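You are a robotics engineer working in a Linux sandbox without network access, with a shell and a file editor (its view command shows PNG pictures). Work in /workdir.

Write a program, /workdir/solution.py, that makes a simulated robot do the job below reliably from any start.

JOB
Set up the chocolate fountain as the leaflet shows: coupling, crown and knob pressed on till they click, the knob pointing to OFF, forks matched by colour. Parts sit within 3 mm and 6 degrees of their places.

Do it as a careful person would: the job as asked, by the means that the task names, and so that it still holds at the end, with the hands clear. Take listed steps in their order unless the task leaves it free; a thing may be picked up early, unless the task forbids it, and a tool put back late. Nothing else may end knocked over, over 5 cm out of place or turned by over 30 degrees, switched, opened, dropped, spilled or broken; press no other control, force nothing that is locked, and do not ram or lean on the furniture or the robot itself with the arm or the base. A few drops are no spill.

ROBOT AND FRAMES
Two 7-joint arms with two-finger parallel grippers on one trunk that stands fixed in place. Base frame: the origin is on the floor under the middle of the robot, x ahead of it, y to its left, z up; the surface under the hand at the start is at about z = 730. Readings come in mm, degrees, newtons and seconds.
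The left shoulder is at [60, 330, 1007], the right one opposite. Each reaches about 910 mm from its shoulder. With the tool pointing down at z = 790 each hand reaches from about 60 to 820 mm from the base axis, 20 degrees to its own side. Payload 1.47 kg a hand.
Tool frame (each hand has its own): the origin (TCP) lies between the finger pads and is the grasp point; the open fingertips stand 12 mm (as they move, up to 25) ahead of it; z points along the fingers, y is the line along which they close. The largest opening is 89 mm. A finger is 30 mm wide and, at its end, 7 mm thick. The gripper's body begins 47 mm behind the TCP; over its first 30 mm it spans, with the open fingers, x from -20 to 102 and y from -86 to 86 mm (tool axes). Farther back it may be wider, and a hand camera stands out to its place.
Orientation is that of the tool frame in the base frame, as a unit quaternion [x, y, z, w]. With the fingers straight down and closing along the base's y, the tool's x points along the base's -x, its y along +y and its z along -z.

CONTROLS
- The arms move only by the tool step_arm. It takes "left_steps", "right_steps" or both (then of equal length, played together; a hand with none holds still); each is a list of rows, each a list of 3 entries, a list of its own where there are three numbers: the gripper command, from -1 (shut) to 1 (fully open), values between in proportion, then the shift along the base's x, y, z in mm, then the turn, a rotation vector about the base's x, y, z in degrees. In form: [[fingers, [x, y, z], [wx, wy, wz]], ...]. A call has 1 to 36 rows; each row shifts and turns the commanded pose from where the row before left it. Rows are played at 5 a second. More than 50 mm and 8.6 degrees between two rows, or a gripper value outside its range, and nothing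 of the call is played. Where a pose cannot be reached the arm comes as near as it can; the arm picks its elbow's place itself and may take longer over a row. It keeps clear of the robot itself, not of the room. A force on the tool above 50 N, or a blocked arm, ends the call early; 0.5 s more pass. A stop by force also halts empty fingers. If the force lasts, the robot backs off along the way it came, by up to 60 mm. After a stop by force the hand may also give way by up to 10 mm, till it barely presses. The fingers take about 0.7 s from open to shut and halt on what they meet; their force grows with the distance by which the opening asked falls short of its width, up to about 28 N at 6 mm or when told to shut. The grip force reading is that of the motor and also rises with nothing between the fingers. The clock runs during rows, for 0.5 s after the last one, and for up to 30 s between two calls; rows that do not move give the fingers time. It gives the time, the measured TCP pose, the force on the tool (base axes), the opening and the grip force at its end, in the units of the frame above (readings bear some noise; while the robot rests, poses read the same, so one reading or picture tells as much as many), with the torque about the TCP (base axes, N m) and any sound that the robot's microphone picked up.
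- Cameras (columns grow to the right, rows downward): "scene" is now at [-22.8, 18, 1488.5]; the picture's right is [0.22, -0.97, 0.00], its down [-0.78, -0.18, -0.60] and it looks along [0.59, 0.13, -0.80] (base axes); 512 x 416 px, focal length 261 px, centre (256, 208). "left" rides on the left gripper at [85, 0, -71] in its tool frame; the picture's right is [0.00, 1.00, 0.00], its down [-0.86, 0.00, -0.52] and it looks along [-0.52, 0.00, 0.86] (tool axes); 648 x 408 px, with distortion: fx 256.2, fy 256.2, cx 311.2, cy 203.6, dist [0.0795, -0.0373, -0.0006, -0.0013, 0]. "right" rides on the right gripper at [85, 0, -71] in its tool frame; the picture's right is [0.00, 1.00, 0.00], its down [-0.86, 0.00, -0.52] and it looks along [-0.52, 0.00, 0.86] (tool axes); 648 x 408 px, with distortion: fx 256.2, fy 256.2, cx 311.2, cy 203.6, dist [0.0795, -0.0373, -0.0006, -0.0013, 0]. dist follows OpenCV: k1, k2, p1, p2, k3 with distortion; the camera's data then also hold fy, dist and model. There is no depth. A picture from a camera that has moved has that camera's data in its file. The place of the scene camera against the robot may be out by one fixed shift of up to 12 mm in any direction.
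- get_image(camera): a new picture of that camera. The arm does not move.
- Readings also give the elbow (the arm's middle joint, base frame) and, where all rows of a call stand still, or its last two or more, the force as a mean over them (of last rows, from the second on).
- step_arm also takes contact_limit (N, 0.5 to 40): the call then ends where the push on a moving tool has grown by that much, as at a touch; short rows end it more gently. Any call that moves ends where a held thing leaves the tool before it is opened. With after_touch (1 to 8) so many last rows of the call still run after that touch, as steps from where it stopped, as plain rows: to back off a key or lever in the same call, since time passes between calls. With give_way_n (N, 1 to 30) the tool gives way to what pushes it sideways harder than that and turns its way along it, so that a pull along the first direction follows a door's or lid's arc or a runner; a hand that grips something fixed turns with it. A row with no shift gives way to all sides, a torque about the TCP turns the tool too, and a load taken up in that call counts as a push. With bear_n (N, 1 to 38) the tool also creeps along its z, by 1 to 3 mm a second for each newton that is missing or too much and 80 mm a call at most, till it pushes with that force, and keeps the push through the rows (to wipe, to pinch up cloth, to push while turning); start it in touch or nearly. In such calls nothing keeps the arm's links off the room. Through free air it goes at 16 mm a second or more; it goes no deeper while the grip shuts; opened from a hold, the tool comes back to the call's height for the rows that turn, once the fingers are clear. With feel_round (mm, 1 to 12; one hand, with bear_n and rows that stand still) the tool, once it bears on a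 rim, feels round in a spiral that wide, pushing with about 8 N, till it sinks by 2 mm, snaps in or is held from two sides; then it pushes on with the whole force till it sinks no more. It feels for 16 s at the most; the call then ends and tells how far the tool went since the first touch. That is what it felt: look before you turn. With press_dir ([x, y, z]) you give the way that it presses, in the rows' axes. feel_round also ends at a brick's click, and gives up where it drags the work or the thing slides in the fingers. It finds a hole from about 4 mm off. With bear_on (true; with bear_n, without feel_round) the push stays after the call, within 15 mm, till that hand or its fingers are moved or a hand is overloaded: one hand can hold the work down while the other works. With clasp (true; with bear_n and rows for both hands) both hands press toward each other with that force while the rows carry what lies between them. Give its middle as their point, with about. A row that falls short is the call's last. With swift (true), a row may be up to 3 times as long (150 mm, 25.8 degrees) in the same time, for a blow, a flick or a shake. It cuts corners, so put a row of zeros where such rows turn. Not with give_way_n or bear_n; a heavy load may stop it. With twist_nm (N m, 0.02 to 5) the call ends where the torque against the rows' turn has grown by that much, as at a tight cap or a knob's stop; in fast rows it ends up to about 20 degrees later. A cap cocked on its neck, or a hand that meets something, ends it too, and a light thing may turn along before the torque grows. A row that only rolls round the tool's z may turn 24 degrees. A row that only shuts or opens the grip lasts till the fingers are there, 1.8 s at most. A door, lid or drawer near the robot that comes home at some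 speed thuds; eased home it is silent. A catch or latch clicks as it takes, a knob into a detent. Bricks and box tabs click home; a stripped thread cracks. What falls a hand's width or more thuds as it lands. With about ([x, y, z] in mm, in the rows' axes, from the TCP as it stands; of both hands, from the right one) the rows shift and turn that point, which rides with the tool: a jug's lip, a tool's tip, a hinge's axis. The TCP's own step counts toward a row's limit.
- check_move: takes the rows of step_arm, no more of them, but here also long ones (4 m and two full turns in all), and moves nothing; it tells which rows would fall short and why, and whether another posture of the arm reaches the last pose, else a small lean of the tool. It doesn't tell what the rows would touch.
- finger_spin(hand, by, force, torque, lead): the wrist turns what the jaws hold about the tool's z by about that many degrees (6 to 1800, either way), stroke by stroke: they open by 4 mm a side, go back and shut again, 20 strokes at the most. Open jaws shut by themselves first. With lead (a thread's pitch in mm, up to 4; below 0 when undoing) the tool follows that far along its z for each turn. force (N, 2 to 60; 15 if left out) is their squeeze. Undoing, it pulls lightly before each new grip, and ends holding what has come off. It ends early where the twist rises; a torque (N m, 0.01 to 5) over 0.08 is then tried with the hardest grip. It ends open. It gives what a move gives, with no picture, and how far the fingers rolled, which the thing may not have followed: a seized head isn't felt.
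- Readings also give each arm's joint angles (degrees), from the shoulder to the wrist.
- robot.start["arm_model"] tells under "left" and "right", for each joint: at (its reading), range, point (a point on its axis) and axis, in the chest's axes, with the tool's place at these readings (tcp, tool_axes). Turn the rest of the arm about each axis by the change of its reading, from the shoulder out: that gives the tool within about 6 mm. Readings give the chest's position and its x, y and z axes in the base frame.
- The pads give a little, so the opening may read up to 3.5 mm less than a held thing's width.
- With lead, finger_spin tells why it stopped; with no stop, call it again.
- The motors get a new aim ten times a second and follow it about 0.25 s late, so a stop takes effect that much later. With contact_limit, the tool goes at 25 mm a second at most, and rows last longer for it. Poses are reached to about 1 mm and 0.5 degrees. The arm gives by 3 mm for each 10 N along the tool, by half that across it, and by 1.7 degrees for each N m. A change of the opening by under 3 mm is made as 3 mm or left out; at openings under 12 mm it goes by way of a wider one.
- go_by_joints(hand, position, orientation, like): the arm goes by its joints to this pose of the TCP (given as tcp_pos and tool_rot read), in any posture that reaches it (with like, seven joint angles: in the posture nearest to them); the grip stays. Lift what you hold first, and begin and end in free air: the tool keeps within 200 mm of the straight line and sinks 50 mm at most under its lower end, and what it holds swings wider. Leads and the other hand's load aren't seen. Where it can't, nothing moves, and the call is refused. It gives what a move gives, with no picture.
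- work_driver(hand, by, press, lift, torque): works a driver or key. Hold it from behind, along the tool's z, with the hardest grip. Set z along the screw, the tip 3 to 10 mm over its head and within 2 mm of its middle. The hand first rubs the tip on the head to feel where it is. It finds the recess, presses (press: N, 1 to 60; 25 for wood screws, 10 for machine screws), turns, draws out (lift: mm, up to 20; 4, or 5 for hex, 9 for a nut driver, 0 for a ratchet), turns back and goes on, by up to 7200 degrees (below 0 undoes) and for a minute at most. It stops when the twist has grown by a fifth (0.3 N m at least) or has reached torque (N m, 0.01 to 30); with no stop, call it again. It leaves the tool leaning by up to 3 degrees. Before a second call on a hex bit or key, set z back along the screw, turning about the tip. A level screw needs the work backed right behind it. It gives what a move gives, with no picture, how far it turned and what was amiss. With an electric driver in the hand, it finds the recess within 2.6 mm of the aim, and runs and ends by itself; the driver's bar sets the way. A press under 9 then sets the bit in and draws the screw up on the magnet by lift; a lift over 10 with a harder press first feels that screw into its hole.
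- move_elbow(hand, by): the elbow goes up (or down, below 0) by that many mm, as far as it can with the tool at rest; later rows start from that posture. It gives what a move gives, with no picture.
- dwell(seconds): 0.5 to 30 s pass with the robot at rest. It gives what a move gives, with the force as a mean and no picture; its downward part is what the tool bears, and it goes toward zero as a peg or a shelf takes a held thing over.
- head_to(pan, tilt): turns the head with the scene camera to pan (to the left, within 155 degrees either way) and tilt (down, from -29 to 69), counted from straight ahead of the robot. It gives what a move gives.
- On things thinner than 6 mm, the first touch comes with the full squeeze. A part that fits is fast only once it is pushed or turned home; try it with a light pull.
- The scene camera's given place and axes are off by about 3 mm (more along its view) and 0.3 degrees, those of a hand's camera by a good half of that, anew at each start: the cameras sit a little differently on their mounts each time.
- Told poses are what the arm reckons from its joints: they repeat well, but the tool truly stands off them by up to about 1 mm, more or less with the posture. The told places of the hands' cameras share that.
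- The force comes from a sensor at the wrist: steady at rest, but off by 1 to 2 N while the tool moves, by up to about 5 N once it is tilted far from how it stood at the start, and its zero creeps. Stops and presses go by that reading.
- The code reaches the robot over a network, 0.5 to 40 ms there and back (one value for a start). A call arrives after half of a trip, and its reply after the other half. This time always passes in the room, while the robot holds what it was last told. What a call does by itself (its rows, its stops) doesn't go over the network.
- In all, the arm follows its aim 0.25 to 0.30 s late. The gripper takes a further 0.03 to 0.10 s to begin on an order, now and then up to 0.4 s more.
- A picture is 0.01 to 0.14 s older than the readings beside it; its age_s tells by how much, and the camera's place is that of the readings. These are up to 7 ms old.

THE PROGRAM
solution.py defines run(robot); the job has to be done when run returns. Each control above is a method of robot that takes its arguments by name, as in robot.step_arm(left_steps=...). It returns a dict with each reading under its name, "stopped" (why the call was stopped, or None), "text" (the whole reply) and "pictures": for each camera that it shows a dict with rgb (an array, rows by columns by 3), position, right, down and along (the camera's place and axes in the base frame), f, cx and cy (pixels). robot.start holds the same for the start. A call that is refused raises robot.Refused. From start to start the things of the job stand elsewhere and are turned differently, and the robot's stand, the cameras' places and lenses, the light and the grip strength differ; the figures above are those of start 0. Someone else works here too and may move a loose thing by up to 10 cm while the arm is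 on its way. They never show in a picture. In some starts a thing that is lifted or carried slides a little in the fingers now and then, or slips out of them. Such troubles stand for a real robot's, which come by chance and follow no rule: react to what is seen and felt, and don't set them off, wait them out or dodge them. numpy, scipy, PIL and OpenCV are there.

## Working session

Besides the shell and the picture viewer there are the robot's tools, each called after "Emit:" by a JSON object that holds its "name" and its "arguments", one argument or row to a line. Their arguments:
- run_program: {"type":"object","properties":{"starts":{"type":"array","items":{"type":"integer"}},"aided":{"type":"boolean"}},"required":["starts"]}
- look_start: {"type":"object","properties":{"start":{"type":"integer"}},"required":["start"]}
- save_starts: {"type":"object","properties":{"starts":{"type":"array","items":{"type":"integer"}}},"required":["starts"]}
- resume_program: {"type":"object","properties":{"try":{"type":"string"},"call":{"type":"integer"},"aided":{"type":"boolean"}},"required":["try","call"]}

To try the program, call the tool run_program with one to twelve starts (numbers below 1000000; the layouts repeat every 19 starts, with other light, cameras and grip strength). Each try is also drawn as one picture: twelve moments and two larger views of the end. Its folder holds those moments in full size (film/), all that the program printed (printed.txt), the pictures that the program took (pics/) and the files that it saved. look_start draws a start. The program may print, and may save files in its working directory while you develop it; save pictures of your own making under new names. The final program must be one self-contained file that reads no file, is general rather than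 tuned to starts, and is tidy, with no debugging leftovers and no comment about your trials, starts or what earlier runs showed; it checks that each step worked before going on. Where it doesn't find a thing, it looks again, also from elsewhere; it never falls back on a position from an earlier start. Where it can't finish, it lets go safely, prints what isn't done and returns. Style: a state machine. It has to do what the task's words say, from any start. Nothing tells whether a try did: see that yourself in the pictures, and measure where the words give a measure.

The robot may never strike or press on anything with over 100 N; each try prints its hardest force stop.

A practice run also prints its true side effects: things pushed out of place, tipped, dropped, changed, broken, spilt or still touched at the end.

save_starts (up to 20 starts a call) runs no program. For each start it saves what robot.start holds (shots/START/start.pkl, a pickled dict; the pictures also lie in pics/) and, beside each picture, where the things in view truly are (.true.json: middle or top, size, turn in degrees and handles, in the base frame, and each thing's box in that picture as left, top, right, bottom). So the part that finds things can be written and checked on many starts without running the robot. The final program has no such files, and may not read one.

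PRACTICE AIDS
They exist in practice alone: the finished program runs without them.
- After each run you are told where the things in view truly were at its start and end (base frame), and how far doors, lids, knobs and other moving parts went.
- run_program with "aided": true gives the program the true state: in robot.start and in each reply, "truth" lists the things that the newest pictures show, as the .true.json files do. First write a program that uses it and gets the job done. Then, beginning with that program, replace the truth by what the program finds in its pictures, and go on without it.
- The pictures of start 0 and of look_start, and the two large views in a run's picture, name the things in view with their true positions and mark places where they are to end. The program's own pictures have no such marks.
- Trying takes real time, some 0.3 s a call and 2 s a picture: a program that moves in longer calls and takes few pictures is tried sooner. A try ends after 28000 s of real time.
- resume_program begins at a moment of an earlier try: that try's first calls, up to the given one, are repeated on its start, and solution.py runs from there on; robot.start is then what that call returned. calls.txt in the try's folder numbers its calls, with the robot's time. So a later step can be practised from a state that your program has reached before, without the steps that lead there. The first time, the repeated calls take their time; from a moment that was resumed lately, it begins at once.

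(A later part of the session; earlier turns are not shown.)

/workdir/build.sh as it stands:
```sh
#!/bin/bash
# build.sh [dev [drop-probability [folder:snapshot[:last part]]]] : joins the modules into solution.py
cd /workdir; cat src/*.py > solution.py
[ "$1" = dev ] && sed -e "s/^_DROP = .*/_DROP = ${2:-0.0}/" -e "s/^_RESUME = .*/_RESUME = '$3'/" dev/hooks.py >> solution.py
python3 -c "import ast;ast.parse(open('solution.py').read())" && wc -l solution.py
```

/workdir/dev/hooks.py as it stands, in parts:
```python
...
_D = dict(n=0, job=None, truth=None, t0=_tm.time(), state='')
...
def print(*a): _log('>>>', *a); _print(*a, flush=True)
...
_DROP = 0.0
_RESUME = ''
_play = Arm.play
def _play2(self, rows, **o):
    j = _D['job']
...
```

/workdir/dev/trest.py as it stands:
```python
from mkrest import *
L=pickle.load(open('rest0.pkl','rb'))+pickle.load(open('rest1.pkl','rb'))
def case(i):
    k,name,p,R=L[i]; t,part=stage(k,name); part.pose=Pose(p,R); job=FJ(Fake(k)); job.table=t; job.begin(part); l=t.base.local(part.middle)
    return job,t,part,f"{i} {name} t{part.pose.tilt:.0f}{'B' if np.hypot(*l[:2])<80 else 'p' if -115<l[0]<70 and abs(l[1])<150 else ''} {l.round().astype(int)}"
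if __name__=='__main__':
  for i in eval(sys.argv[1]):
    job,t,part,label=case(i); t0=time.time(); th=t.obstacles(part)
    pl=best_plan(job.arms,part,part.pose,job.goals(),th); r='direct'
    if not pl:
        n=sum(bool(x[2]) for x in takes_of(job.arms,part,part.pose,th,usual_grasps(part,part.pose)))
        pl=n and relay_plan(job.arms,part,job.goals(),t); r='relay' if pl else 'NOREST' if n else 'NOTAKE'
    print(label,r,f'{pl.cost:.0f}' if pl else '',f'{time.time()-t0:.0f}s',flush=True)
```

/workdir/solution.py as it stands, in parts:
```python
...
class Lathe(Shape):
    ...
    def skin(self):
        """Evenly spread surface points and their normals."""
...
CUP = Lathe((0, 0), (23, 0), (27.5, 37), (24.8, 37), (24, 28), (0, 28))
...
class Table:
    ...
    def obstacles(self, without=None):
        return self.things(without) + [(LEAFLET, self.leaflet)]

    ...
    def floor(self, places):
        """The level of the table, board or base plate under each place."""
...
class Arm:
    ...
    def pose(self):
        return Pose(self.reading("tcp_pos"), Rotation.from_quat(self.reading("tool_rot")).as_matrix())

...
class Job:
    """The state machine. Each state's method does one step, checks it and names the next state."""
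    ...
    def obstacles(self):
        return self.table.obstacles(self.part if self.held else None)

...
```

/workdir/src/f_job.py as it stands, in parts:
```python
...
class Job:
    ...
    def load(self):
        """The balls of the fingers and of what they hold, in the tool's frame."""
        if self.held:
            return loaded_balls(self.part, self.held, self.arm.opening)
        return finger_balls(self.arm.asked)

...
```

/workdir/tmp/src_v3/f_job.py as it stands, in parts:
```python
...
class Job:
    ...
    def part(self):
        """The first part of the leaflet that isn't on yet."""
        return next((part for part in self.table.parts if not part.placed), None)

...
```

```bash
cd /workdir; cat src/e_plan.py; cat dev/runfake.sh; ls dev
```

```text
# ---------------------------------------------------------------- planning grasps

PLAY = 12.0                      # how much wider than a part the fingers open round it
AZIMUTHS = np.arange(0, 360, 15)


@dataclass
class Grasp:
    tool: Pose                   # in the part's frame
    width: float
    cost: float
    short: float = 0.0           # how far above its place the part has to be let go

    @property
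    def openings(self):
        return self.width, self.width + PLAY

    def sets_upright(self, most_short):
        """Whether the part can be stood on its foot with it, if it may be let go this far above."""
        return self.short <= most_short and self.tool.axis[2] <= -0.1


@dataclass
class Plan:
    arm: Arm
    grasp: Grasp
    goal: Pose
    cost: float
    relay: bool = False          # whether the goal is only a place to take the part anew from


def pad_cover(tool, width, low, high, doubt):
    """How many mm of the part's axis, between two levels, lie well within the pads if it is off by the doubt."""
    axis = corners([-doubt, doubt], [0], np.arange(low + 0.5, high)).reshape(2, -1, 3)
    x, _, z = np.moveaxis(tool.local(axis), -1, 0)
    over = np.abs(np.dstack([x, z - fingertip(width) + 18.5])) - [11, 14.5]
    inside = 4 - np.linalg.norm(np.maximum(over, 0), axis=-1) - np.minimum(over.max(-1), 0)
    return np.clip(inside / 4, 0, 1).sum(1).min()


def pad_corners(R, width):
    """The centres of the fingertips' rounded corners, from the TCP."""
    return corners([-11, 11], [0], [fingertip(width) - 4]) @ R.T


def upright_tools(low, high, width):
    """Tool poses from above, with the pads as well centred on the band as they can be."""
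    for lean in (-35, -20, -10, 0, 10, 20, 30, 37, 45, 52):
        R = tool_axes(0, lean)
        ends, offsets = pad_corners(R, width), np.arange(-24, 24, 1.5)
        for bottom in np.arange(low - 6, high - 5, max((high - low) / 6, 1.5)):
            tools = [Pose([x, 0, bottom + 4 - ends[:, 2].min()], R) for x in offsets]
            covers = np.array([pad_cover(tool, width, low, high, 2.5) for tool in tools])
            k = np.argmax(covers - 1e-3 * np.abs(offsets + ends[:, 0].mean()))
            yield tools[k], lean, covers[k], 0.0


def sideways_tools(low, high, width):
    """Tool poses from the side, with the fingertips past the axis but short of the far side, or well past a wire."""
    thin = width < 9
    pasts = (11, 7, 3.5) if thin else np.arange(min(width / 2 - 2.2, 15), 2, -max(width / 8, 2.5))[:3]
    for lean in (-60, -50, 50, 55, 60, 70, 80, 95, 110, 125, 135):
        R = tool_axes(0, lean)
        ends, side = pad_corners(R, width), np.sign(lean)
        for bottom in np.arange(low - 6, high - 5, max((high - low) / 4, 2.4)):
            for past in pasts:
                tool = Pose([side * (past - 4 - (side * ends[:, 0]).max()), 0, bottom + 4 - ends[:, 2].min()], R)
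                cover = pad_cover(tool, width, low, high, 1) * (past / 22 if thin else 1)
                yield tool, lean, cover, max(0.0, 2 - bottom)


def overturned_tools(low, high, width):
    """Tool poses for a part that is upside down: from the side, or from above as if it were upright."""
    yield from sideways_tools(low, high, width)
    over = Pose(UP * (low + high), pitch(180))
    for tool, lean, *rest in upright_tools(low, high, width):
        yield over @ tool, lean, *rest


@cache
def grasps_for(part, tools):
    """The ways to hold a part between the pads, the firmest first; the closing line is across its axis."""
    grasps, itself = [], [(part.shape, Pose())]
    for low, high, width in part.bands:
        for tool, lean, cover, short in tools(low, high, width):
            gaps = [clearance(*placed_balls([tool], rows), itself, -np.inf)[0]
                    for rows in (finger_balls(width + 2), finger_balls(width + PLAY), BODY)]
            if cover >= 2 and gaps[0] > 0.3 and gaps[1] > 0.8 and gaps[2] > 4:
                awkward = min(((lean - 28) / 25) ** 2, 7) + short / 4
                grasps.append(Grasp(tool, width, 12 / cover + awkward, short))
    return sorted(grasps, key=lambda grasp: grasp.cost)


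def way_out(tool):
    """The direction nearest to straight up in which open fingers leave a part."""
    return unit(UP - tool.R[:, 1] * tool.R[2, 1])


def stay_costs(arm, tools, openings, rise, things):
    """For each pose, what it costs to come down to it from this far up and to work the fingers there."""
    costs = arm.strain(tools)
    costs = np.maximum(costs, arm.strain([tool.shifted(UP * rise) for tool in tools]))
    fingers = np.vstack([finger_balls(opening) for opening in openings])
    for height in (0, 15, 40, 75):
        left = np.flatnonzero(np.isfinite(costs))
        if len(left):
            poses = [tools[k].shifted(way_out(tools[k]) * height) for k in left]
            near, far = clearance(*placed_balls(poses, fingers), things), clearance(*arm.body_balls(poses), things)
            cost = 1.5 * ramp(near, 6, 1) ** 2 + 2 * ramp(far, 25, 4) ** 2
            costs[left] += np.where((near > 1) & (far > 4), cost, np.inf)
    return costs


def takes_of(arms, part, pose, things, grasps):
    """For each grasp and arm, the holds round the part's axis that are free at its pose, the cheapest first."""
    lying, top = pose.tilt > LYING, heading(pose.R[2]) + 180 if pose.tilt > 3 else 0
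    spins = [Pose(R=yaw(top + a)) for a in AZIMUTHS]
    for grasp in grasps:
        holds = [hold for hold in (spin @ grasp.tool for spin in spins)
                 if (pose @ hold).axis[2] < -0.3 and (not lying or abs((pose @ hold).R[2, 1]) < 0.55)]
        for rank, arm in enumerate(arms if holds else []):
            costs = rank + stay_costs(arm, [pose @ hold for hold in holds], grasp.openings, 90, things)
            costs += [(pose @ hold).R[2, 1] ** 2 * (12 if lying else 2) for hold in holds]
            yield grasp, arm, [(holds[k], costs[k]) for k in np.argsort(costs) if np.isfinite(costs[k])]


def cheapest(takes, pose, goals, things, rise, limit):
    """The cheapest plan that brings a part from a pose to one of the goals by one of these takes, or None."""
    found = Plan(None, None, None, limit)
    for grasp, arm, holds in takes:
        if grasp.cost >= found.cost:
            break
        short = grasp.short * (goals[0].tilt < 45)
        options = [(hold, pick, goal) for hold, pick in holds[:24 // len(goals) + 2] for goal in goals
                   if grasp.cost + pick < found.cost]
        if options:
            tools = [goal.shifted(UP * short) @ hold for hold, _, goal in options]
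            costs = grasp.cost + stay_costs(arm, tools, grasp.openings, rise, things)
            costs += [pick + degrees_apart(pose @ hold, tool) / 200 + 12 * tool.R[2, 1] ** 2
                      for (hold, pick, _), tool in zip(options, tools)]
            if costs.min() < found.cost:
                hold, _, goal = options[costs.argmin()]
                found = Plan(arm, Grasp(hold, grasp.width, grasp.cost, short), goal, costs.min())
    return found if found.arm else None


def usual_grasps(part, pose):
    return grasps_for(part, overturned_tools if pose.tilt > OVERTURNED else
                      sideways_tools if pose.tilt > LYING else upright_tools)


def best_plan(arms, part, pose, goals, things, limit=30.0):
    """The cheapest way to take a part from a pose to one of its places, or None; the first arm is preferred."""
    grasps = [grasp for grasp in usual_grasps(part, pose) if grasp.sets_upright(part.most_short)]
    return cheapest(takes_of(arms, part, pose, things, grasps), pose, goals, things, part.hover + 15, limit)


def relay_plan(arms, part, goals, table):
    """The cheapest way to put a part down so that it can then be taken to one of the goals, or None.

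    Where the fingertips reach below a lying part, it is let go a little over the table.
    """
    things, shape, plans = table.obstacles(part), part.shape, []
    ways = overturned_tools if part.pose.tilt > 100 else sideways_tools if part.pose.tilt > LYING else upright_tools
    takes = [take for take in takes_of(arms, part, part.pose, things, grasps_for(part, ways)) if take[2]]
    stands = [[np.eye(3)]] if shape.height < 6 * shape.radius else []
    tilts = sorted(shape.lying_tilts, key=lambda tilt: abs(tilt - part.pose.tilt)) if part.pose.tilt > LYING else []
    lies = [[yaw(a) @ pitch(tilt) for a in range(0, 360, 45)] for tilt in tilts]
    for drop, spot in product((0, 9) if lies else [0], table.free_spots(part)):
        for turns in stands + lies:
            for rest in (shape.resting(spot, R, spot[2]) for R in turns):
                spins = [rest.shifted(UP * drop) @ Pose(R=yaw(a)) for a in AZIMUTHS]
                usable = [take for take in takes if rest.tilt > 45 or take[0].sets_upright(6)]
                first = cheapest(usable, part.pose, spins, things, 60, 30)
                second = first and best_plan(arms, part, rest, goals, things, 13)
                if second:
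                    plans.append(Plan(first.arm, first.grasp, first.goal, first.cost + second.cost, relay=True))
            if plans:
                return min(plans, key=lambda plan: plan.cost)
    return None


def in_the_way(arms, part, goals, table):
    """The nearest loose part that keeps the hand from taking this one to its place, or None."""
    loose = [other for other in table.parts if other.pose and other is not part and not (other.placed or other.host)]
    fixed = [thing for thing in table.obstacles(part) if all(thing[1] is not other.pose for other in loose)]
    plan = best_plan(arms, part, part.pose, goals, fixed)
    for other in sorted(loose, key=lambda other: np.linalg.norm(other.pose.p - part.pose.p)) if plan else []:
        tools = [pose @ plan.grasp.tool for pose in (part.pose, plan.goal)]
        if np.isinf(stay_costs(plan.arm, tools, plan.grasp.openings, 0, [(other.shape, other.pose)])).any():
            return other
    return None


def low_routes(arm, part, held, width, start, goal, table):
    """The few lowest and straightest ways that take a held part round the things rather than over them."""
    things, load = table.obstacles(part), loaded_balls(part, held, width)
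    inland, aside = table.grid[table.inland(15)][::3, :2], unit(np.cross(UP, goal.p - start.p))
    offsets = sorted(product(range(-270, 271, 30), repeat=2), key=lambda pair: np.hypot(*pair))

    def roomy(poses):
        return arm.room(poses, things, load).min() > 0.7 * part.headroom

    def ways_at(height):
        first, last = (pose.shifted(UP * (height - pose.p[2])) for pose in (start, goal))
        path = arm.level_path(first, last)[1]
        for early, late in offsets:
            vias = [path[k].shifted(aside * by) for k, by in ((4, early), (12, (early + late) / 2), (19, late))]
            overhang = max(np.linalg.norm(inland - via(held.p)[:2], axis=1).min() for via in vias)
            if overhang < 10 and roomy(vias) and roomy(steps_along([first, *vias, last])):
                yield [start, first, *vias, last, goal]

    return (way for rise in (0, 10) for way in islice(ways_at(max(start.p[2], goal.p[2]) + rise), 8))


def press_plan(arms, at_hand, top, opening, things, shift=(0, 0, 0)):
    """The cost, the arm and the pose with which the fingertips just touch a point and are free to go on by a shift."""
    options = []
    for lean in (0, 15, 30, 45):
        for azimuth in AZIMUTHS:
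            R = tool_axes(azimuth, lean)
            ends = pad_corners(R, opening)
            lowest = ends[ends[:, 2].argmin()] if lean else ends.mean(0)
            options.append((lean, Pose(top + UP * 4 - lowest, R)))
    leans, tools = zip(*options)
    plans, shifts = [], np.linspace((0, 0, 0), shift, int(np.linalg.norm(shift) / 20) + 1)
    for arm in arms:
        costs = np.max([stay_costs(arm, [tool.shifted(by) for tool in tools], [opening], 60, things)
                        for by in shifts], axis=0)
        plans += [(cost + lean / 10 + 3 * (arm is not at_hand), arm, tool)
                  for cost, lean, tool in zip(costs, leans, tools)]
    return min(plans, key=lambda plan: plan[0])


def drag_plans(arms, at_hand, part, table):
    """Ways to draw a part into the open with the shut fingertips on its top: the arm, its pose and the shift.

    There are none for a part that could tip over or spill, or that lies on other parts.
    """
    skin, things = part.pose(part.shape.skin[0]), table.obstacles(part)
    if part.shape is CUP or part.pose.tilt < 10 and part.shape.height > 30 or (skin[:, 2] - table.floor(skin)).min() > 5:
        return
    tops = skin[skin[:, 2] > skin[:, 2].max() - 3]
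    tops = tops[peaks(1000 - np.linalg.norm(tops - part.middle, axis=1), tops, 18, 6)]
    for shift in table.ways_out(part):
        for top in tops:
            cost, arm, tool = press_plan(arms, at_hand, top, 0, things, shift)
            if np.isfinite(cost):
                yield arm, tool, shift
                break


#!/bin/bash
# runfake.sh seed : all 19 layouts on two processes
cd /workdir/dev; export OMP_NUM_THREADS=1
timeout 560 python3 tfake.py $(for k in 0 1 2 3 4 5 6 7 8 9; do echo $k:$1; done) > ../tmp/f1.txt 2>&1 &
timeout 560 python3 tfake.py $(for k in 10 11 12 13 14 15 16 17 18; do echo $k:$1; done) > ../tmp/f2.txt 2>&1; wait; cat ../tmp/f1.txt ../tmp/f2.txt | cut -c1-330
c0.txt
c1.txt
cals.pkl
cand0.pkl
cand1.pkl
chroma.py
core.py
crown55.pkl
cupsum.sh
eps.pkl
eps.py
extra.py
fake.py
fix0.pkl
fix1.pkl
fix10.pkl
fix11.pkl
fix12.pkl
fix13.pkl
fix14.pkl
fix15.pkl
fix16.pkl
fix17.pkl
fix18.pkl
fix2.pkl
fix3.pkl
fix4.pkl
fix5.pkl
fix6.pkl
fix7.pkl
fix8.pkl
fix9.pkl
hooks.py
kin.py
mbase.json
mbase.py
mbase2.json
mbase2.py
meas.py
mfing.py
mfing2.py
mkrest.py
o1.txt
o2.txt
opt.py
replay.py
rest0.pkl
rest1.pkl
runfake.sh
rz.py
side.py
side2.py
stats.py
t1.py
t1s.py
t2.py
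t55.py
taim.py
taim2.py
tbase.py
tcal.py
tcand.py
tcheck.py
tcup.py
teps.py
tfake.py
tfind.py
tflip.py
thand.py
tly.py
tparts.py
tplan.py
trest.py
trest2.py
tri.py
tslide.py
tsurvey.py
ttable.py
v1.py
vgrip.py
view.py
```

Emit:
{"name": "save_starts", "arguments": {
  "starts": [55]
}}

```text
shots/55: start.pkl, pics/000_scene.true.json, pics/000_right.true.json, pics/000_left.true.json
```

```bash
cd /workdir; python3 - <<'E'
import pickle, numpy as np
d=pickle.load(open('runs/031_start55/first.pkl','rb'))
print(d['left_joint angles'], d['arm_model']['left']['at'], d['left_tcp_pos'], d['arm_model']['left']['tcp'])
E
```

```text
Traceback (most recent call last):
  File "<stdin>", line 2, in <module>
FileNotFoundError: [Errno 2] No such file or directory: 'runs/031_start55/first.pkl'
```

```bash
cd /workdir; ls runs/031_start55 | grep -v pkl; ls runs/031_start55 | grep -c pkl; python3 - <<'E'
import pickle, numpy as np
d=pickle.load(open('shots/55/start.pkl','rb'))
print(d['left_joint angles'], d['arm_model']['left']['at'], d['left_tcp_pos'], d['arm_model']['left']['tcp'])
E
sed -n 2p runs/031_start55/log.txt | head -c 900; grep -n "first.pkl" -n solution.py; tail -52 solution.py | head -22
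```

```text
calls.txt
film
film.png
log.txt
moves.txt
printed.txt
solution.py
260
[-61.1, -19.7, 48.9, 112.6, 14.9, 81.1, 163.8] [-61.11, -19.74, 48.91, 112.56, 14.92, 81.05, 163.78] [476.9, 353.1, 1068.1] [476.8, 353.1, 61.1]
['stopped', 'text', 'time', 'left_tcp_pos', 'left_tool_rot', 'left_wrist_force', 'left_ft_torque', 'left_opening', 'left_gripper_force', 'left_joint angles', 'left_elbow', 'right_tcp_pos', 'right_tool_rot', 'right_wrist_force', 'right_ft_torque', 'right_opening', 'right_gripper_force', 'right_joint angles', 'right_elbow', "left joints allow a turn about the tool's z of", 'chest position', 'chest axes', 'head pan, tilt', 'truth', 'pictures', 'arm_model']
2512:        folder, name, _D['stop'] = (_RESUME + ':').split(':')[:3]; now = spy.start; spy.start = _pk.load(open(f'/workdir/runs/{folder}/first.pkl', 'rb'))
        now = dict(spy.start); spy.start = dict(_pk.load(open('/workdir/shots/17/start.pkl', 'rb')))
    else: now = None
    _D['job'] = job = Job(spy)
    if now:
        for a in job.arms: a.reply = robot.dwell(seconds=.5)
    if _RESUME:
        d = _pk.load(open(f'/workdir/runs/{folder}/{name}.pkl', 'rb')); first = _restore(job, d); spy.calls = int(name[1:4])
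        for a in job.arms: a.reply = now if 'left_tcp_pos' in now else robot.dwell(seconds=.5)
        def once(): del job.survey; return first
        job.survey = once
        if _D['stop']:
            nxt = job.next_part
            job.next_part = lambda: State.DONE if job.part.name.startswith(_D['stop']) and job.part.placed else nxt()
    try: job.run()
    except Exception: print(_tb.format_exc()[-700:])
    print(f"END robot {spy.time:.0f}s real {_tm.time()-_D['t0']:.0f}s calls {spy.calls} pics {_D['n']}")

# ---- dev only: start with one part; _SKIP = parts already on (resumed try), else lay the part at the plate's edge first
_MODE = 'resume'
_survey0 = Job.survey
def _survey3(self):
    first = not self.surveys
```

```bash
cd /workdir; sed -n 2513,2518p solution.py | cut -c1-200
python3 - <<'E'
s=open('src/e_plan.py').read()
old='''    skin, things = part.pose(part.shape.skin[0]), table.obstacles(part)
    if part.shape is CUP or part.pose.tilt < 10 and part.shape.height > 30 or (skin[:, 2] - table.floor(skin)).min() > 5:
        return
'''
new='''    skin, things = part.pose(part.shape.skin[0]), table.obstacles(part)
    standing, grounded = part.pose.tilt < 10 and part.shape.height > 30, (skin[:, 2] - table.floor(skin)).min() < 5
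    if part.shape is CUP or standing or not grounded:
        return
'''
assert old in s
open('src/e_plan.py','w').write(s.replace(old,new))
h=open('dev/hooks.py').read()
old="    _D['job'] = job = Job(spy)\n"
new='''    if _FIRST: spy.start = _pk.load(open(f'/workdir/shots/{_FIRST}/start.pkl', 'rb'))
    _D['job'] = job = Job(spy)
    if _FIRST:
        for a in job.arms: a.reply = robot.dwell(seconds=.5)
'''
if '_FIRST' not in h:
    h=h.replace(old,new).replace("_RESUME = ''\n","_RESUME = ''\n_FIRST = None\n",1)
    open('dev/hooks.py','w').write(h)
E
./build.sh dev; cat dev/extra.py >> solution.py; echo "_FIRST = 55" >> solution.py; python3 -c "import ast;ast.parse(open('solution.py').read())"; grep -n "_FIRST" solution.py
```

```text
    _log([k for k in spy.start])
    if 'arm_model' not in spy.start:
        now = dict(spy.start); spy.start = dict(_pk.load(open('/workdir/shots/17/start.pkl', 'rb')))
    else: now = None
    _D['job'] = job = Job(spy)
    if now:
2530 solution.py
2476:_FIRST = None
2516:    if _FIRST: spy.start = _pk.load(open(f'/workdir/shots/{_FIRST}/start.pkl', 'rb'))
2518:    if _FIRST:
2567:_FIRST = 55
```

Emit:
{"name": "resume_program", "arguments": {
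  "try": "030_start55",
  "call": 317,
  "aided": true
}}

```text
start 55: the program ran to its end; ended at 825 s after 95 calls; force stops 0; side effects: none; picture: runs/033_start55/film.png
truly, at the start (base frame, mm): fountain base middle [512.0, 168.0, 766.0], turned -89.0 degrees; fountain basin middle [562.0, 440.0, 759.0], turned -90.0 degrees; fountain auger middle [550.0, -240.0, 796.0], turned -90.0 degrees; fountain tower middle [739.0, -274.0, 793.0], turned 58.0 degrees; large tier middle [635.0, -90.0, 753.0], turned -90.0 degrees; middle tier middle [502.0, -80.0, 753.0], turned -90.0 degrees; small tier middle [398.0, -197.0, 753.0], turned 94.0 degrees; cup of raspberries middle [420.0, 454.0, 761.0], turned -24.0 degrees; cup of marshmallows middle [575.0, 583.0, 761.0], turned -61.0 degrees; fondue fork middle [679.0, 442.0, 801.0], turned -90.0 degrees; fondue fork middle [679.0, 554.0, 801.0], turned -90.0 degrees; fondue fork middle [679.0, 386.0, 801.0], turned -90.0 degrees; fondue fork middle [679.0, 498.0, 801.0], turned -90.0 degrees; drive coupling middle [371.0, -60.0, 739.0], turned 128.0 degrees; fountain crown middle [607.0, -204.0, 749.0], turned 119.0 degrees; control knob middle [428.0, -125.0, 749.0], turned -90.0 degrees
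truly, at the end (base frame, mm): fountain base middle [512.0, 168.0, 766.0], turned -89.0 degrees; fountain basin middle [535.0, 169.0, 809.0], turned -89.0 degrees; fountain tower middle [535.0, 169.0, 857.0], turned 56.0 degrees; large tier middle [535.0, 169.0, 840.0], turned -93.0 degrees; middle tier middle [535.0, 168.0, 868.0], turned -90.0 degrees; small tier middle [535.0, 169.0, 896.0], turned 95.0 degrees; cup of raspberries middle [420.0, 454.0, 761.0], turned -24.0 degrees; cup of marshmallows middle [575.0, 583.0, 761.0], turned -61.0 degrees; fondue fork middle [679.0, 442.0, 801.0], turned -90.0 degrees; fondue fork middle [679.0, 554.0, 801.0], turned -90.0 degrees; fondue fork middle [679.0, 498.0, 801.0], turned -90.0 degrees; fountain crown middle [535.0, 169.0, 921.0], turned -39.0 degrees; control knob middle [441.0, 167.0, 759.0], turned -90.0 degrees; basin board middle [550.0, 470.0, 755.0], turned -90.0 degrees; jar of coconut middle [455.0, -750.0, 763.0], turned -96.0 degrees; box of cocoa middle [570.0, -745.0, 761.0], turned -96.0 degrees
Not done: raspberries, marshmallows, green fork, blue fork, yellow fork, red fork
END robot 825s real 317s calls 93 pics 25
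```

```bash
cd /workdir; grep -v "^   #" runs/033_start55/log.txt | cut -c1-230 | head -60; grep -i "click\|snap" runs/033_start55/log.txt | cut -c1-250
```

```text
drops {} jogs {}
SURVEY crown [#0 p0 0s real 5s]
   base[535.5 169.3 729.7] 1.1 err[1.  0.8] [array([552.6, 472.3]), array([ 550.6, -144.8])] [Calibration(shift=array([ 1.2,  0.4, -1.4]), warmth=np.float32(0.86923647)), Calibration(shift=array([ 1.2, -1.2,  2.7]), warmth=np.floa
   crown [511   6 751] t139; raspberries [421 455 759] t0; marshmallows [575 584 759] t0; green fork [680 387 801] t2; blue fork [679 499 802] t2; yellow fork [678 555 801] t0; red fork [680 443 802] t2
FIND crown [#32 p12 678s real 107s]
   search crown 0.55 [510.9   4.8 752.2] t139.8 err[ 0.9 -0.2  1.2] tt139 3s
   recognise crown 0.55 [510.9   4.8 752.2] t139.8 err[ 0.9 -0.2  1.2] tt139 3s
   [510.9   4.8 752.2] t139.8 err[ 0.9 -0.2  1.2] tt139 plan right c11.9 lean-52 az-89>-41 short0.0 RELAY to [468.4 -84.4 762.4] t90
PICK crown [#44 p16 727s real 170s]
    check_move every row is in reach
   [510.3   3.8 753.2] t140.5 err[ 0.3 -1.2  2.2] tt139 open 44.4 held [-6.7  0.  14.5] [-45.3   0.1  35.1]
PUT_DOWN crown [#54 p17 755s real 201s]
FIND crown [#60 p17 766s real 222s]
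   search crown 0.53 [456.1 -81.8 763.3] t89.3 err[ 1.1 -0.8  0.3] tt90 2s
   recognise crown 0.53 [456.1 -81.8 763.3] t89.3 err[ 1.1 -0.8  0.3] tt90 2s
   [456.1 -81.8 763.3] t89.3 err[ 1.1 -0.8  0.3] tt90 plan right c3.4 lean50 az135>62 short0.0
PICK crown [#71 p21 783s real 249s]
    check_move every row is in reach
   [455.  -80.8 763.4] t89.3 err[0.  0.2 0.4] tt90 open 43.9 held [-7.3  0.  20.7] [ 43.9  -0.2 -36.8]
CARRY crown [#78 p22 798s real 266s]
   aim held [-6.7  0.  21.4] [ 44.   -0.2 -36.7] [513.1 128.2 952.6] t0.5 err[ 1.1 -0.8  1.6] tt1 base[535.7 167.7 730.9] 0.7 err[ 1.2 -0.6]
   aim held [-6.6 -0.1 21.7] [ 44.2  -0.2 -36.5] [536.4 167.5 953.7] t0.4 err[ 1.4 -0.5  0.7] tt0 base[535.7 167.8 730.9] 0.7 err[ 1.2 -0.4]
SEAT crown [#83 p24 806s real 281s]
   left 2.0
CHECK crown [#89 p24 817s real 307s]
   on_seat 0.52 off[-0.3  0.9 -0.5] t0.9
   goal [536.3 167.7 921.4] t0.1 err[ 1.3 -1.3  0.4] tt0 clicked True State.DONE [([912.0, 930.0], -39.0)]
>>> Not done: raspberries, marshmallows, green fork, blue fork, yellow fork, red fork
>>> END robot 825s real 317s calls 93 pics 25
   #86 814s step r {'contact_limit': 12} p[530.  157.1 940.8] F[-0.5  0.  10.3] o43.9 j[8, 29, 45, 114, 38, -6, -60] ['heard: snap']
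   goal [536.3 167.7 921.4] t0.1 err[ 1.3 -1.3  0.4] tt0 clicked True State.DONE [([912.0, 930.0], -39.0)]
```

```bash
cd /workdir; sed -i "s/^_MODE = .*/_MODE = ['auger','crown','tower']/" dev/extra.py; ./build.sh dev; cat dev/extra.py >> solution.py; cat > dev/tdrag.py <<'E'
E
sed -n 1,60p dev/trest2.py; sed -n 1,40p dev/tfake.py
```

```text
2530 solution.py
from trest import *
ids=[int(l.split()[0]) for f in ('o1.txt','o2.txt') for l in open(f) if 'NO' in l and not ('tier' in l and int(re.search(r' t(\d+)',l)[1])>125)]
def plan(job,t,part):
    pl=best_plan(job.arms,part,part.pose,job.goals(),t.obstacles(part)) or relay_plan(job.arms,part,job.goals(),t)
    return pl and f"{'relay' if pl.relay else 'direct'}{pl.cost:.0f}"
L.append((17,'crown',*pickle.load(open('crown55.pkl','rb')))); ids=[len(L)-1]+ids
for i in ids[int(sys.argv[1])::2]:
    job,t,part,label=case(i); t0=time.time(); r=plan(job,t,part)
    if not r:
        d=next(drag_plans(job.arms,job.arms[0],part,t),None); r=f'no drag ({len(t.ways_out(part))} ways)'
        if d:
            part.pose=part.pose.shifted(d[2]); r=f'drag {(d[2]@t.base.R)[:2].round()} then {plan(job,t,part)}'
    print(label,r,f'{time.time()-t0:.0f}s',flush=True)
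# runs the whole job on the kinematic stand-in, with the vision replaced by the layout
import core
from fake import *
def layout(k,rng=None):
    T=json.load(open(f'/workdir/shots/{k}/pics/000_scene.true.json'))['things']; by=lambda n:[t for t in T if t['name']==n]
    tb=Table(); b=by('fountain base')[0]; R=yaw(b['yaw']+90); tb.base=Pose(np.r_[b['centre'][:2],TABLE]+R@[22.5,0,0],R)
    au=np.array(by('fountain auger')[0]['centre']); F=sorted(by('fondue fork'),key=lambda t:t['centre'][1]); dy=np.mean([f['centre'][1] for f in F]) if len(F)==4 else au[1]+710
    tb.boards=[(FORK_BOARD,Pose([au[0],dy,TABLE])),(TIER_BOARD,Pose([au[0],au[1]+95,TABLE]))]
    tb.top[:]=(tb.grid[...,0]>au[0]-212)&(tb.grid[...,1]>au[1]-260)&(tb.grid[...,1]<dy+300)&(tb.grid[...,0]<au[0]+400)
    for p in tb.parts:
        if p.shape is FORK:
            j=['green','red','blue','yellow'].index(p.colour); p.pose=Pose([au[0]+130,dy-84+56*j,740],pitch(2)); p.seat=(*dict(red=TUBES[0],yellow=TUBES[1],green=TUBES[2],blue=TUBES[3])[p.colour],20); continue
        t=by(NAME.get(p.name,p.name)); 
        if not t: t=[dict(centre=[au[0]-150,au[1]-100,740],tilt=0,yaw=0)]; print('(no',p.name,')')
        t=t[0]; c=np.array(t['centre'],float); az=rng.uniform(0,360) if rng else t['yaw']
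        if t['tilt']>60: R=yaw(az)@pitch(min(p.shape.lying_tilts,key=lambda a:abs(a-t['tilt'])))
        elif t['tilt']>3:
            n=min(tb.boards,key=lambda b:np.linalg.norm(b[1].p-c)); d=(c-n[1].p)[:2]/n[0].members[0][0].half[:2]; d=np.sign(d)*(np.abs(d)==np.abs(d).max()); R=yaw(heading(d))@pitch(t['tilt'])@yaw(az)
        else: R=yaw(az)
        p.pose=p.shape.resting(c,R,TABLE if 3<t['tilt']<=60 else tb.floor(c[None])[0])
    return tb
def shuffle(tb,rng):
    for p in tb.parts:
        if p.shape is FORK or p.name in('auger',) or 3<p.pose.tilt<60: continue
        for _ in range(20):
            c=p.pose(p.shape.middle)+yaw(rng.uniform(0,360))[0]*rng.uniform(30,100); rs=p.shape.reach if p.pose.tilt>60 else p.shape.radius
            fl=tb.floor(c+corners([-rs,rs],[-rs,rs],[0])); i,j=((c[:2]-tb.AREA[0])/GRID).astype(int)
            if np.ptp(fl) or fl[0]>745 or not tb.top[i-8,j]: continue
            P=p.shape.resting(c,yaw(rng.uniform(0,360))@p.pose.R,fl[0]); pts=P(p.shape.rims[0])+UP*2
            if min(s.distance(q.local(pts)).min() for s,q in tb.obstacles(p) if s not in(TIER_BOARD,FORK_BOARD))>12 and c[0]<tb.boards[0][1].p[0]+110-rs or c[1]<tb.boards[1][1].p[1]-150 and p.name=='tower': p.pose=P; break
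class FJ(Job):
    def survey(s):
        s.use(None)
        for arm in s.arms: arm.grip(OPEN); arm.rise(1070); arm.swing_home([arm.home],[])
        for p in s.table.parts: p.pose=p.pose or s.true[p.name]
        s.table.doubtful=False
        return State.FIND
    def search(s): s.part.pose=s.true[s.part.name]; return State.FIND
    def take(s):
        s.rb.width=0; g=Arm.grip
```

Emit:
{"name": "run_program", "arguments": {
  "starts": [243,244,245,246],
  "aided": true
}}

```text
start 243: the program ran to its end; ended at 172 s after 81 calls; force stops 0; side effects: none; picture: runs/034_start243/film.png
truly, at the start (base frame, mm): fountain base middle [499.0, 65.0, 766.0], turned -90.0 degrees; fountain basin middle [511.0, 314.0, 759.0], turned 174.0 degrees; fountain auger middle [504.0, -340.0, 796.0], turned -89.0 degrees; fountain tower middle [580.0, -343.0, 802.0], turned 159.0 degrees; large tier middle [586.0, -188.0, 753.0], turned -89.0 degrees; middle tier middle [453.0, -181.0, 753.0], turned -89.0 degrees; small tier middle [337.0, -337.0, 751.0], turned -24.0 degrees; cup of raspberries middle [489.0, 521.0, 751.0], turned -170.0 degrees; cup of marshmallows middle [330.0, 302.0, 758.0], turned -53.0 degrees; fondue fork middle [629.0, 342.0, 801.0], turned -90.0 degrees; fondue fork middle [629.0, 454.0, 801.0], turned -90.0 degrees; fondue fork middle [629.0, 286.0, 801.0], turned -90.0 degrees; fondue fork middle [629.0, 398.0, 801.0], turned -90.0 degrees; drive coupling middle [365.0, -176.0, 750.0], turned -76.0 degrees; fountain crown middle [439.0, -330.0, 749.0], turned 24.0 degrees; control knob middle [380.0, -227.0, 749.0], turned -89.0 degrees
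truly, at the end (base frame, mm): fountain base middle [499.0, 65.0, 766.0], turned -90.0 degrees; fountain basin middle [511.0, 314.0, 759.0], turned 174.0 degrees; fountain auger middle [504.0, -340.0, 796.0], turned -89.0 degrees; fountain tower middle [453.0, -106.0, 763.0], turned 90.0 degrees; large tier middle [586.0, -188.0, 753.0], turned -89.0 degrees; middle tier middle [453.0, -181.0, 753.0], turned -89.0 degrees; small tier middle [337.0, -337.0, 751.0], turned -24.0 degrees; cup of raspberries middle [489.0, 521.0, 751.0], turned -170.0 degrees; cup of marshmallows middle [330.0, 302.0, 758.0], turned -53.0 degrees; fondue fork middle [629.0, 342.0, 801.0], turned -90.0 degrees; fondue fork middle [629.0, 454.0, 801.0], turned -90.0 degrees; fondue fork middle [629.0, 286.0, 801.0], turned -90.0 degrees; fondue fork middle [629.0, 398.0, 801.0], turned -90.0 degrees; drive coupling middle [368.0, -177.0, 750.0], turned -13.0 degrees; fountain crown middle [439.0, -330.0, 749.0], turned 24.0 degrees; control knob middle [380.0, -227.0, 749.0], turned -89.0 degrees
taken again
Not done: knob, coupling, basin, auger, tower, large tier, middle tier, small tier, crown, raspberries, marshmallows, green fork, blue fork, yellow fork, red fork
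END robot 172s real 461s calls 81 pics 24

start 244: the program ran to its end; ended at 236 s after 110 calls; force stops 0; side effects: none; picture: runs/034_start244/film.png
truly, at the start (base frame, mm): fountain base middle [497.0, 160.0, 766.0], turned -95.0 degrees; fountain basin middle [462.0, 440.0, 759.0], turned -90.0 degrees; fountain auger middle [450.0, -240.0, 796.0], turned -90.0 degrees; fountain tower middle [535.0, -307.0, 793.0], turned -37.0 degrees; large tier middle [535.0, -90.0, 753.0], turned -90.0 degrees; middle tier middle [402.0, -80.0, 753.0], turned -90.0 degrees; small tier middle [354.0, -292.0, 750.0], turned 34.0 degrees; cup of raspberries middle [365.0, 622.0, 751.0], turned 22.0 degrees; cup of marshmallows middle [285.0, 434.0, 759.0], turned -117.0 degrees; fondue fork middle [579.0, 442.0, 801.0], turned -90.0 degrees; fondue fork middle [579.0, 554.0, 801.0], turned -90.0 degrees; fondue fork middle [579.0, 386.0, 801.0], turned -90.0 degrees; fondue fork middle [579.0, 498.0, 801.0], turned -90.0 degrees; drive coupling middle [277.0, -34.0, 740.0], turned -133.0 degrees; fountain crown middle [438.0, -165.0, 749.0], turned -90.0 degrees; control knob middle [328.0, -125.0, 749.0], turned -90.0 degrees
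truly, at the end (base frame, mm): fountain base middle [497.0, 160.0, 766.0], turned -95.0 degrees; fountain basin middle [462.0, 440.0, 759.0], turned -90.0 degrees; fountain auger middle [350.0, 6.0, 741.0], turned -96.0 degrees; fountain tower middle [535.0, -307.0, 793.0], turned -37.0 degrees; large tier middle [535.0, -90.0, 753.0], turned -90.0 degrees; middle tier middle [402.0, -80.0, 753.0], turned -90.0 degrees; small tier middle [354.0, -292.0, 750.0], turned 34.0 degrees; cup of raspberries middle [365.0, 622.0, 751.0], turned 22.0 degrees; cup of marshmallows middle [285.0, 434.0, 759.0], turned -117.0 degrees; drive coupling middle [277.0, -34.0, 740.0], turned -133.0 degrees; fountain crown middle [438.0, -165.0, 749.0], turned -90.0 degrees; control knob middle [328.0, -125.0, 749.0], turned -90.0 degrees; basin board middle [450.0, 470.0, 755.0], turned -90.0 degrees; box of cocoa middle [470.0, -745.0, 761.0], turned -96.0 degrees; jar of coconut middle [355.0, -750.0, 763.0], turned -96.0 degrees
taken again
Not done: knob, coupling, basin, auger, tower, large tier, middle tier, small tier, crown, raspberries, marshmallows, green fork, blue fork, yellow fork, red fork
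END robot 236s real 534s calls 110 pics 32

start 245: the program ran to its end; ended at 199 s after 85 calls; force stops 0; side effects: none; picture: runs/034_start245/film.png
truly, at the start (base frame, mm): fountain base middle [512.0, 168.0, 766.0], turned -89.0 degrees; fountain basin middle [562.0, 440.0, 759.0], turned -90.0 degrees; fountain auger middle [550.0, -240.0, 796.0], turned -90.0 degrees; fountain tower middle [739.0, -274.0, 793.0], turned 58.0 degrees; large tier middle [635.0, -90.0, 753.0], turned -90.0 degrees; middle tier middle [502.0, -80.0, 753.0], turned -90.0 degrees; small tier middle [398.0, -197.0, 753.0], turned 94.0 degrees; cup of raspberries middle [420.0, 454.0, 761.0], turned -24.0 degrees; cup of marshmallows middle [575.0, 583.0, 761.0], turned -61.0 degrees; fondue fork middle [679.0, 442.0, 801.0], turned -90.0 degrees; fondue fork middle [679.0, 554.0, 801.0], turned -90.0 degrees; fondue fork middle [679.0, 386.0, 801.0], turned -90.0 degrees; fondue fork middle [679.0, 498.0, 801.0], turned -90.0 degrees; drive coupling middle [371.0, -59.0, 739.0], turned 128.0 degrees; fountain crown middle [607.0, -204.0, 749.0], turned 119.0 degrees; control knob middle [428.0, -125.0, 749.0], turned -90.0 degrees
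truly, at the end (base frame, mm): fountain base middle [512.0, 168.0, 766.0], turned -89.0 degrees; fountain basin middle [562.0, 440.0, 759.0], turned -90.0 degrees; fountain auger middle [550.0, -240.0, 796.0], turned -90.0 degrees; fountain tower middle [467.0, -4.0, 762.0], turned -90.0 degrees; large tier middle [635.0, -90.0, 753.0], turned -90.0 degrees; middle tier middle [502.0, -80.0, 753.0], turned -90.0 degrees; small tier middle [398.0, -197.0, 753.0], turned 94.0 degrees; cup of raspberries middle [420.0, 454.0, 761.0], turned -24.0 degrees; cup of marshmallows middle [575.0, 583.0, 761.0], turned -61.0 degrees; fondue fork middle [679.0, 442.0, 801.0], turned -90.0 degrees; fondue fork middle [679.0, 554.0, 801.0], turned -90.0 degrees; fondue fork middle [679.0, 386.0, 801.0], turned -90.0 degrees; fondue fork middle [679.0, 498.0, 801.0], turned -90.0 degrees; drive coupling middle [371.0, -59.0, 739.0], turned 128.0 degrees; fountain crown middle [607.0, -204.0, 749.0], turned 119.0 degrees; control knob middle [428.0, -125.0, 749.0], turned -90.0 degrees
taken again
Not done: knob, coupling, basin, auger, tower, large tier, middle tier, small tier, crown, raspberries, marshmallows, green fork, blue fork, yellow fork, red fork
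END robot 199s real 475s calls 85 pics 24

start 246: the program ran to its end; ended at 555 s after 345 calls; force stops 0; side effects: none; picture: runs/034_start246/film.png
truly, at the start (base frame, mm): fountain base middle [429.0, 170.0, 766.0], turned -90.0 degrees; fountain basin middle [462.0, 440.0, 759.0], turned -90.0 degrees; fountain auger middle [450.0, -240.0, 796.0], turned -90.0 degrees; fountain tower middle [319.0, -258.0, 802.0], turned 0.0 degrees; large tier middle [535.0, -90.0, 753.0], turned -90.0 degrees; middle tier middle [402.0, -80.0, 753.0], turned -90.0 degrees; small tier middle [466.0, -319.0, 743.0], turned -67.0 degrees; cup of raspberries middle [300.0, 543.0, 761.0], turned -180.0 degrees; cup of marshmallows middle [306.0, 465.0, 761.0], turned 28.0 degrees; fondue fork middle [579.0, 442.0, 801.0], turned -90.0 degrees; fondue fork middle [579.0, 554.0, 801.0], turned -90.0 degrees; fondue fork middle [579.0, 386.0, 801.0], turned -90.0 degrees; fondue fork middle [579.0, 498.0, 801.0], turned -90.0 degrees; drive coupling middle [254.0, -45.0, 740.0], turned 136.0 degrees; fountain crown middle [390.0, -179.0, 749.0], turned 146.0 degrees; control knob middle [328.0, -125.0, 749.0], turned -90.0 degrees
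truly, at the end (base frame, mm): fountain base middle [429.0, 170.0, 766.0], turned -90.0 degrees; fountain basin middle [462.0, 440.0, 759.0], turned -90.0 degrees; fountain auger middle [350.0, -2.0, 741.0], turned -91.0 degrees; fountain tower middle [319.0, -258.0, 802.0], turned 0.0 degrees; large tier middle [535.0, -90.0, 753.0], turned -90.0 degrees; middle tier middle [402.0, -80.0, 753.0], turned -90.0 degrees; small tier middle [466.0, -319.0, 743.0], turned -67.0 degrees; cup of raspberries middle [300.0, 543.0, 761.0], turned -180.0 degrees; cup of marshmallows middle [306.0, 465.0, 761.0], turned 28.0 degrees; fondue fork middle [579.0, 442.0, 801.0], turned -90.0 degrees; fondue fork middle [579.0, 554.0, 801.0], turned -90.0 degrees; fondue fork middle [579.0, 386.0, 801.0], turned -90.0 degrees; fondue fork middle [579.0, 498.0, 801.0], turned -90.0 degrees; drive coupling middle [254.0, -45.0, 740.0], turned 136.0 degrees; fountain crown middle [390.0, -179.0, 749.0], turned 146.0 degrees; control knob middle [328.0, -125.0, 749.0], turned -90.0 degrees
auger: no grasp leads to its place
auger: no grasp leads to its place
auger: no grasp leads to its place
auger: no grasp leads to its place
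auger: no grasp leads to its place
auger: no grasp leads to its place
auger: no grasp leads to its place
auger: no grasp leads to its place
auger: no grasp leads to its place
auger: no grasp leads to its place
auger: no grasp leads to its place
auger: no grasp leads to its place
auger: no grasp leads to its place
auger: no grasp leads to its place
Not done: knob, coupling, basin, auger, tower, large tier, middle tier, small tier, crown, raspberries, marshmallows, green fork, blue fork, yellow fork, red fork
END robot 555s real 1012s calls 345 pics 131
```

```bash
cd /workdir; for s in 243 244 245; do echo == $s; grep -v "^   #" runs/034_start$s/log.txt | cut -c1-200 | sed -n '/INJECTED/,$p'; done; echo == 246;  grep -v "^   #" runs/034_start246/log.txt | cut -c1-200 | sed -n '/INJECTED/,$p' | head -30; grep -A8 "^DRAG" runs/034_start244/log.txt | cut -c1-250
```

```text
== 243
INJECTED LAY tower [ 388.8 -111.4  767. ] 90.01537355673035 12
PICK tower [#35 p14 75s real 326s]
    check_move every row is in reach
   [ 579.3 -342.5  802.6] t0.3 err[-0.7  0.5  0.6] tt0 open 31.7 held [-48.7   0.   49.4] [ 45.1  -0.3 -35.4]
PUT_DOWN tower [#44 p15 102s real 354s]
SEARCH tower [#50 p15 119s real 385s]
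   search tower 0.51 [ 452.1 -104.6  761.5] t95.6 err[-1.9  1.4  0.5] tt96 6s
   [ 452.1 -104.6  761.5] t95.6 err[-1.9  1.4  0.5] tt96
FIND tower [#61 p19 134s real 410s]
   search tower 0.50 [ 452.9 -104.9  761.3] t96.1 err[-1.1  1.1  0.3] tt96 3s
   recognise tower 0.50 [ 452.9 -104.8  761.3] t96.1 err[-1.1  1.2  0.3] tt96 3s
   [ 452.9 -104.8  761.3] t96.1 err[-1.1  1.2  0.3] tt96 plan right c7.0 lean70 az8>47 short0.0
PICK tower [#69 p23 147s real 431s]
    check_move every row is in reach
   [ 454.2 -105.9  760.8] t95.6 err[ 0.2  0.1 -0.2] tt96 open 37.7 held [-26.8   0.   32.3] [ 54.    0.1 -19.1]
TAKEN AGAIN
PUT_DOWN tower [#76 p24 163s real 449s]
>>> Not done: knob, coupling, basin, auger, tower, large tier, middle tier, small tier, crown, raspberries, marshmallows, green fork, blue fork, yellow fork, red fork
>>> END robot 172s real 461s calls 81 pics 24
== 244
INJECTED LAY auger [382.2   6.  752.6] 74.98932247296776 12
PICK auger [#38 p14 90s real 348s]
    check_move every row is in reach
   [ 450.  -239.7  796.1] t0.1 err[0.  0.3 0.1] tt0 open 22.4 held [-21.4   0.   26.1] [ 45.1  -0.3 -35.4]
PUT_DOWN auger [#45 p15 122s real 378s]
SEARCH auger [#51 p15 136s real 398s]
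   search auger 0.33 [438.1   0.4 746.7] t96.6 err[ 1.1 -0.6  5.7] tt90 2s
   [438.1   0.4 746.7] t96.6 err[ 1.1 -0.6  5.7] tt90
FIND auger [#59 p19 144s real 414s]
   search auger 0.29 [438.   -0.1 747.3] t97.3 err[ 1.  -1.1  6.3] tt90 2s
   recognise auger 0.41 [437.5   1.5 741.4] t89.5 err[0.5 0.5 0.4] tt90 2s
DRAG auger [#71 p23 168s real 446s]
SEARCH auger [#78 p23 189s real 468s]
   search auger 0.42 [351.    6.5 741.1] t89.9 err[0.  0.5 0.1] tt90 2s
   [351.    6.5 741.1] t89.9 err[0.  0.5 0.1] tt90
FIND auger [#86 p27 196s real 480s]
   search auger 0.40 [350.9   6.1 741.3] t89.7 err[-0.1  0.1  0.3] tt90 2s
   recognise auger 0.40 [350.9   6.1 741.3] t89.7 err[-0.1  0.1  0.3] tt90 2s
   [350.9   6.1 741.3] t89.7 err[-0.1  0.1  0.3] tt90 plan left c9.5 lean80 az-9>-72 short0.0
PICK auger [#94 p31 204s real 496s]
    check_move every row is in reach
   [351.5   6.1 741.5] t90.1 err[0.5 0.1 0.5] tt90 open 22.4 held [-17.8   0.   27.8] [ 56.4   0.1 -10.3]
TAKEN AGAIN
PUT_DOWN auger [#104 p32 224s real 520s]
>>> Not done: knob, coupling, basin, auger, tower, large tier, middle tier, small tier, crown, raspberries, marshmallows, green fork, blue fork, yellow fork, red fork
>>> END robot 236s real 534s calls 110 pics 32
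== 245
INJECTED LAY tower [529.8  -8.3 767. ] 90.0018046941993 12
PICK tower [#35 p14 76s real 318s]
    check_move every row is in reach
   [ 739.2 -273.8  792.5] t0.1 err[ 0.2  0.2 -0.5] tt0 open 32.0 held [-44.1   0.   55.1] [ 40.5   0.2 -40.6]
PUT_DOWN tower [#44 p15 105s real 349s]
SEARCH tower [#50 p15 122s real 379s]
   search tower 0.55 [466.9  -4.8 759.9] t94.4 err[ 0.9 -0.8 -1.1] tt96 5s
   [466.9  -4.8 759.9] t94.4 err[ 0.9 -0.8 -1.1] tt96
FIND tower [#60 p19 140s real 407s]
   search tower 0.56 [466.8  -4.7 759.7] t94.8 err[ 0.8 -0.7 -1.3] tt96 3s
   recognise tower 0.56 [466.8  -4.7 759.7] t94.8 err[ 0.8 -0.7 -1.3] tt96 3s
   [466.8  -4.7 759.7] t94.8 err[ 0.8 -0.7 -1.3] tt96 plan right c5.1 lean50 az-179>61 short0.0
PICK tower [#72 p23 165s real 440s]
    check_move every row is in reach
   [466.3  -4.7 761.4] t95.9 err[ 0.3 -0.7  0.4] tt96 open 31.6 held [-33.5   0.   55.2] [ 44.1  -0.5 -36.6]
TAKEN AGAIN
PUT_DOWN tower [#79 p24 183s real 460s]
>>> Not done: knob, coupling, basin, auger, tower, large tier, middle tier, small tier, crown, raspberries, marshmallows, green fork, blue fork, yellow fork, red fork
>>> END robot 199s real 475s calls 85 pics 24
== 246
INJECTED LAY auger [328.2   7.6 752.6] 74.95060291201185 12
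PICK auger [#34 p14 77s real 333s]
    check_move every row is in reach
   [ 449.9 -239.7  796.1] t0.0 err[-0.1  0.3  0.1] tt0 open 21.6 held [-21.4   0.   26.3] [ 45.2   0.2 -35.2]
PUT_DOWN auger [#41 p15 110s real 364s]
SEARCH auger [#47 p15 124s real 385s]
   search auger 0.49 [378.8   5.6 741.9] t90.6 err[ 0.8 -0.4  0.9] tt90 2s
   [378.8   5.6 741.9] t90.6 err[ 0.8 -0.4  0.9] tt90
FIND auger [#55 p19 132s real 400s]
   search auger 0.45 [378.7   5.9 741.6] t90.5 err[ 0.7 -0.1  0.6] tt90 2s
   recognise auger 0.45 [378.7   5.9 741.6] t90.5 err[ 0.7 -0.1  0.6] tt90 2s
DRAG auger [#65 p23 149s real 426s]
SEARCH auger [#72 p23 167s real 445s]
   search auger 0.36 [350.   -5.7 741.3] t90.3 err[ 0.  -3.7  0.3] tt90 3s
   [350.   -5.7 741.3] t90.3 err[ 0.  -3.7  0.3] tt90
FIND auger [#80 p27 174s real 459s]
   search auger 0.44 [350.1  -2.  741.6] t90.4 err[ 0.1 -0.   0.6] tt90 2s
   recognise auger 0.44 [350.1  -2.  741.6] t90.4 err[ 0.1 -0.   0.6] tt90 2s
DRAG auger [#88 p31 183s real 474s]
>>> auger: no grasp leads to its place
FIND auger [#89 p31 188s real 478s]
   search auger 0.38 [349.6  -4.8 741.6] t89.3 err[-0.4 -2.8  0.6] tt90 2s
   recognise auger 0.42 [349.9  -2.  741.7] t89.6 err[-0.1 -0.   0.7] tt90 2s
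DRAG auger [#97 p35 194s real 493s]
>>> auger: no grasp leads to its place
FIND auger [#98 p35 199s real 497s]
   search auger 0.43 [349.9  -2.1 741.9] t89.5 err[-0.1 -0.1  0.9] tt90 2s
   recognise auger 0.43 [349.9  -2.1 741.9] t89.5 err[-0.1 -0.1  0.9] tt90 2s
DRAG auger [#106 p39 205s real 513s]
>>> auger: no grasp leads to its place
DRAG auger [#71 p23 168s real 446s]
   #74 180s step l {'contact_limit': 3} p[436.1  -4.9 776. ] F[-0.5  0.1  0.6] o0.0 j[161, -50, -113, 116, -58, 56, 34] ['stopped in row 22 (left hand): TOUCH']
   #76 186s step l {'contact_limit': 10} p[349.3   0.2 776.1] F[0.6 0.3 9.2] o0.0 j[157, -44, -107, 131, -59, 51, 44] 
SEARCH auger [#78 p23 189s real 468s]
   search auger 0.42 [351.    6.5 741.1] t89.9 err[0.  0.5 0.1] tt90 2s
   [351.    6.5 741.1] t89.9 err[0.  0.5 0.1] tt90
FIND auger [#86 p27 196s real 480s]
   search auger 0.40 [350.9   6.1 741.3] t89.7 err[-0.1  0.1  0.3] tt90 2s
   recognise auger 0.40 [350.9   6.1 741.3] t89.7 err[-0.1  0.1  0.3] tt90 2s
```

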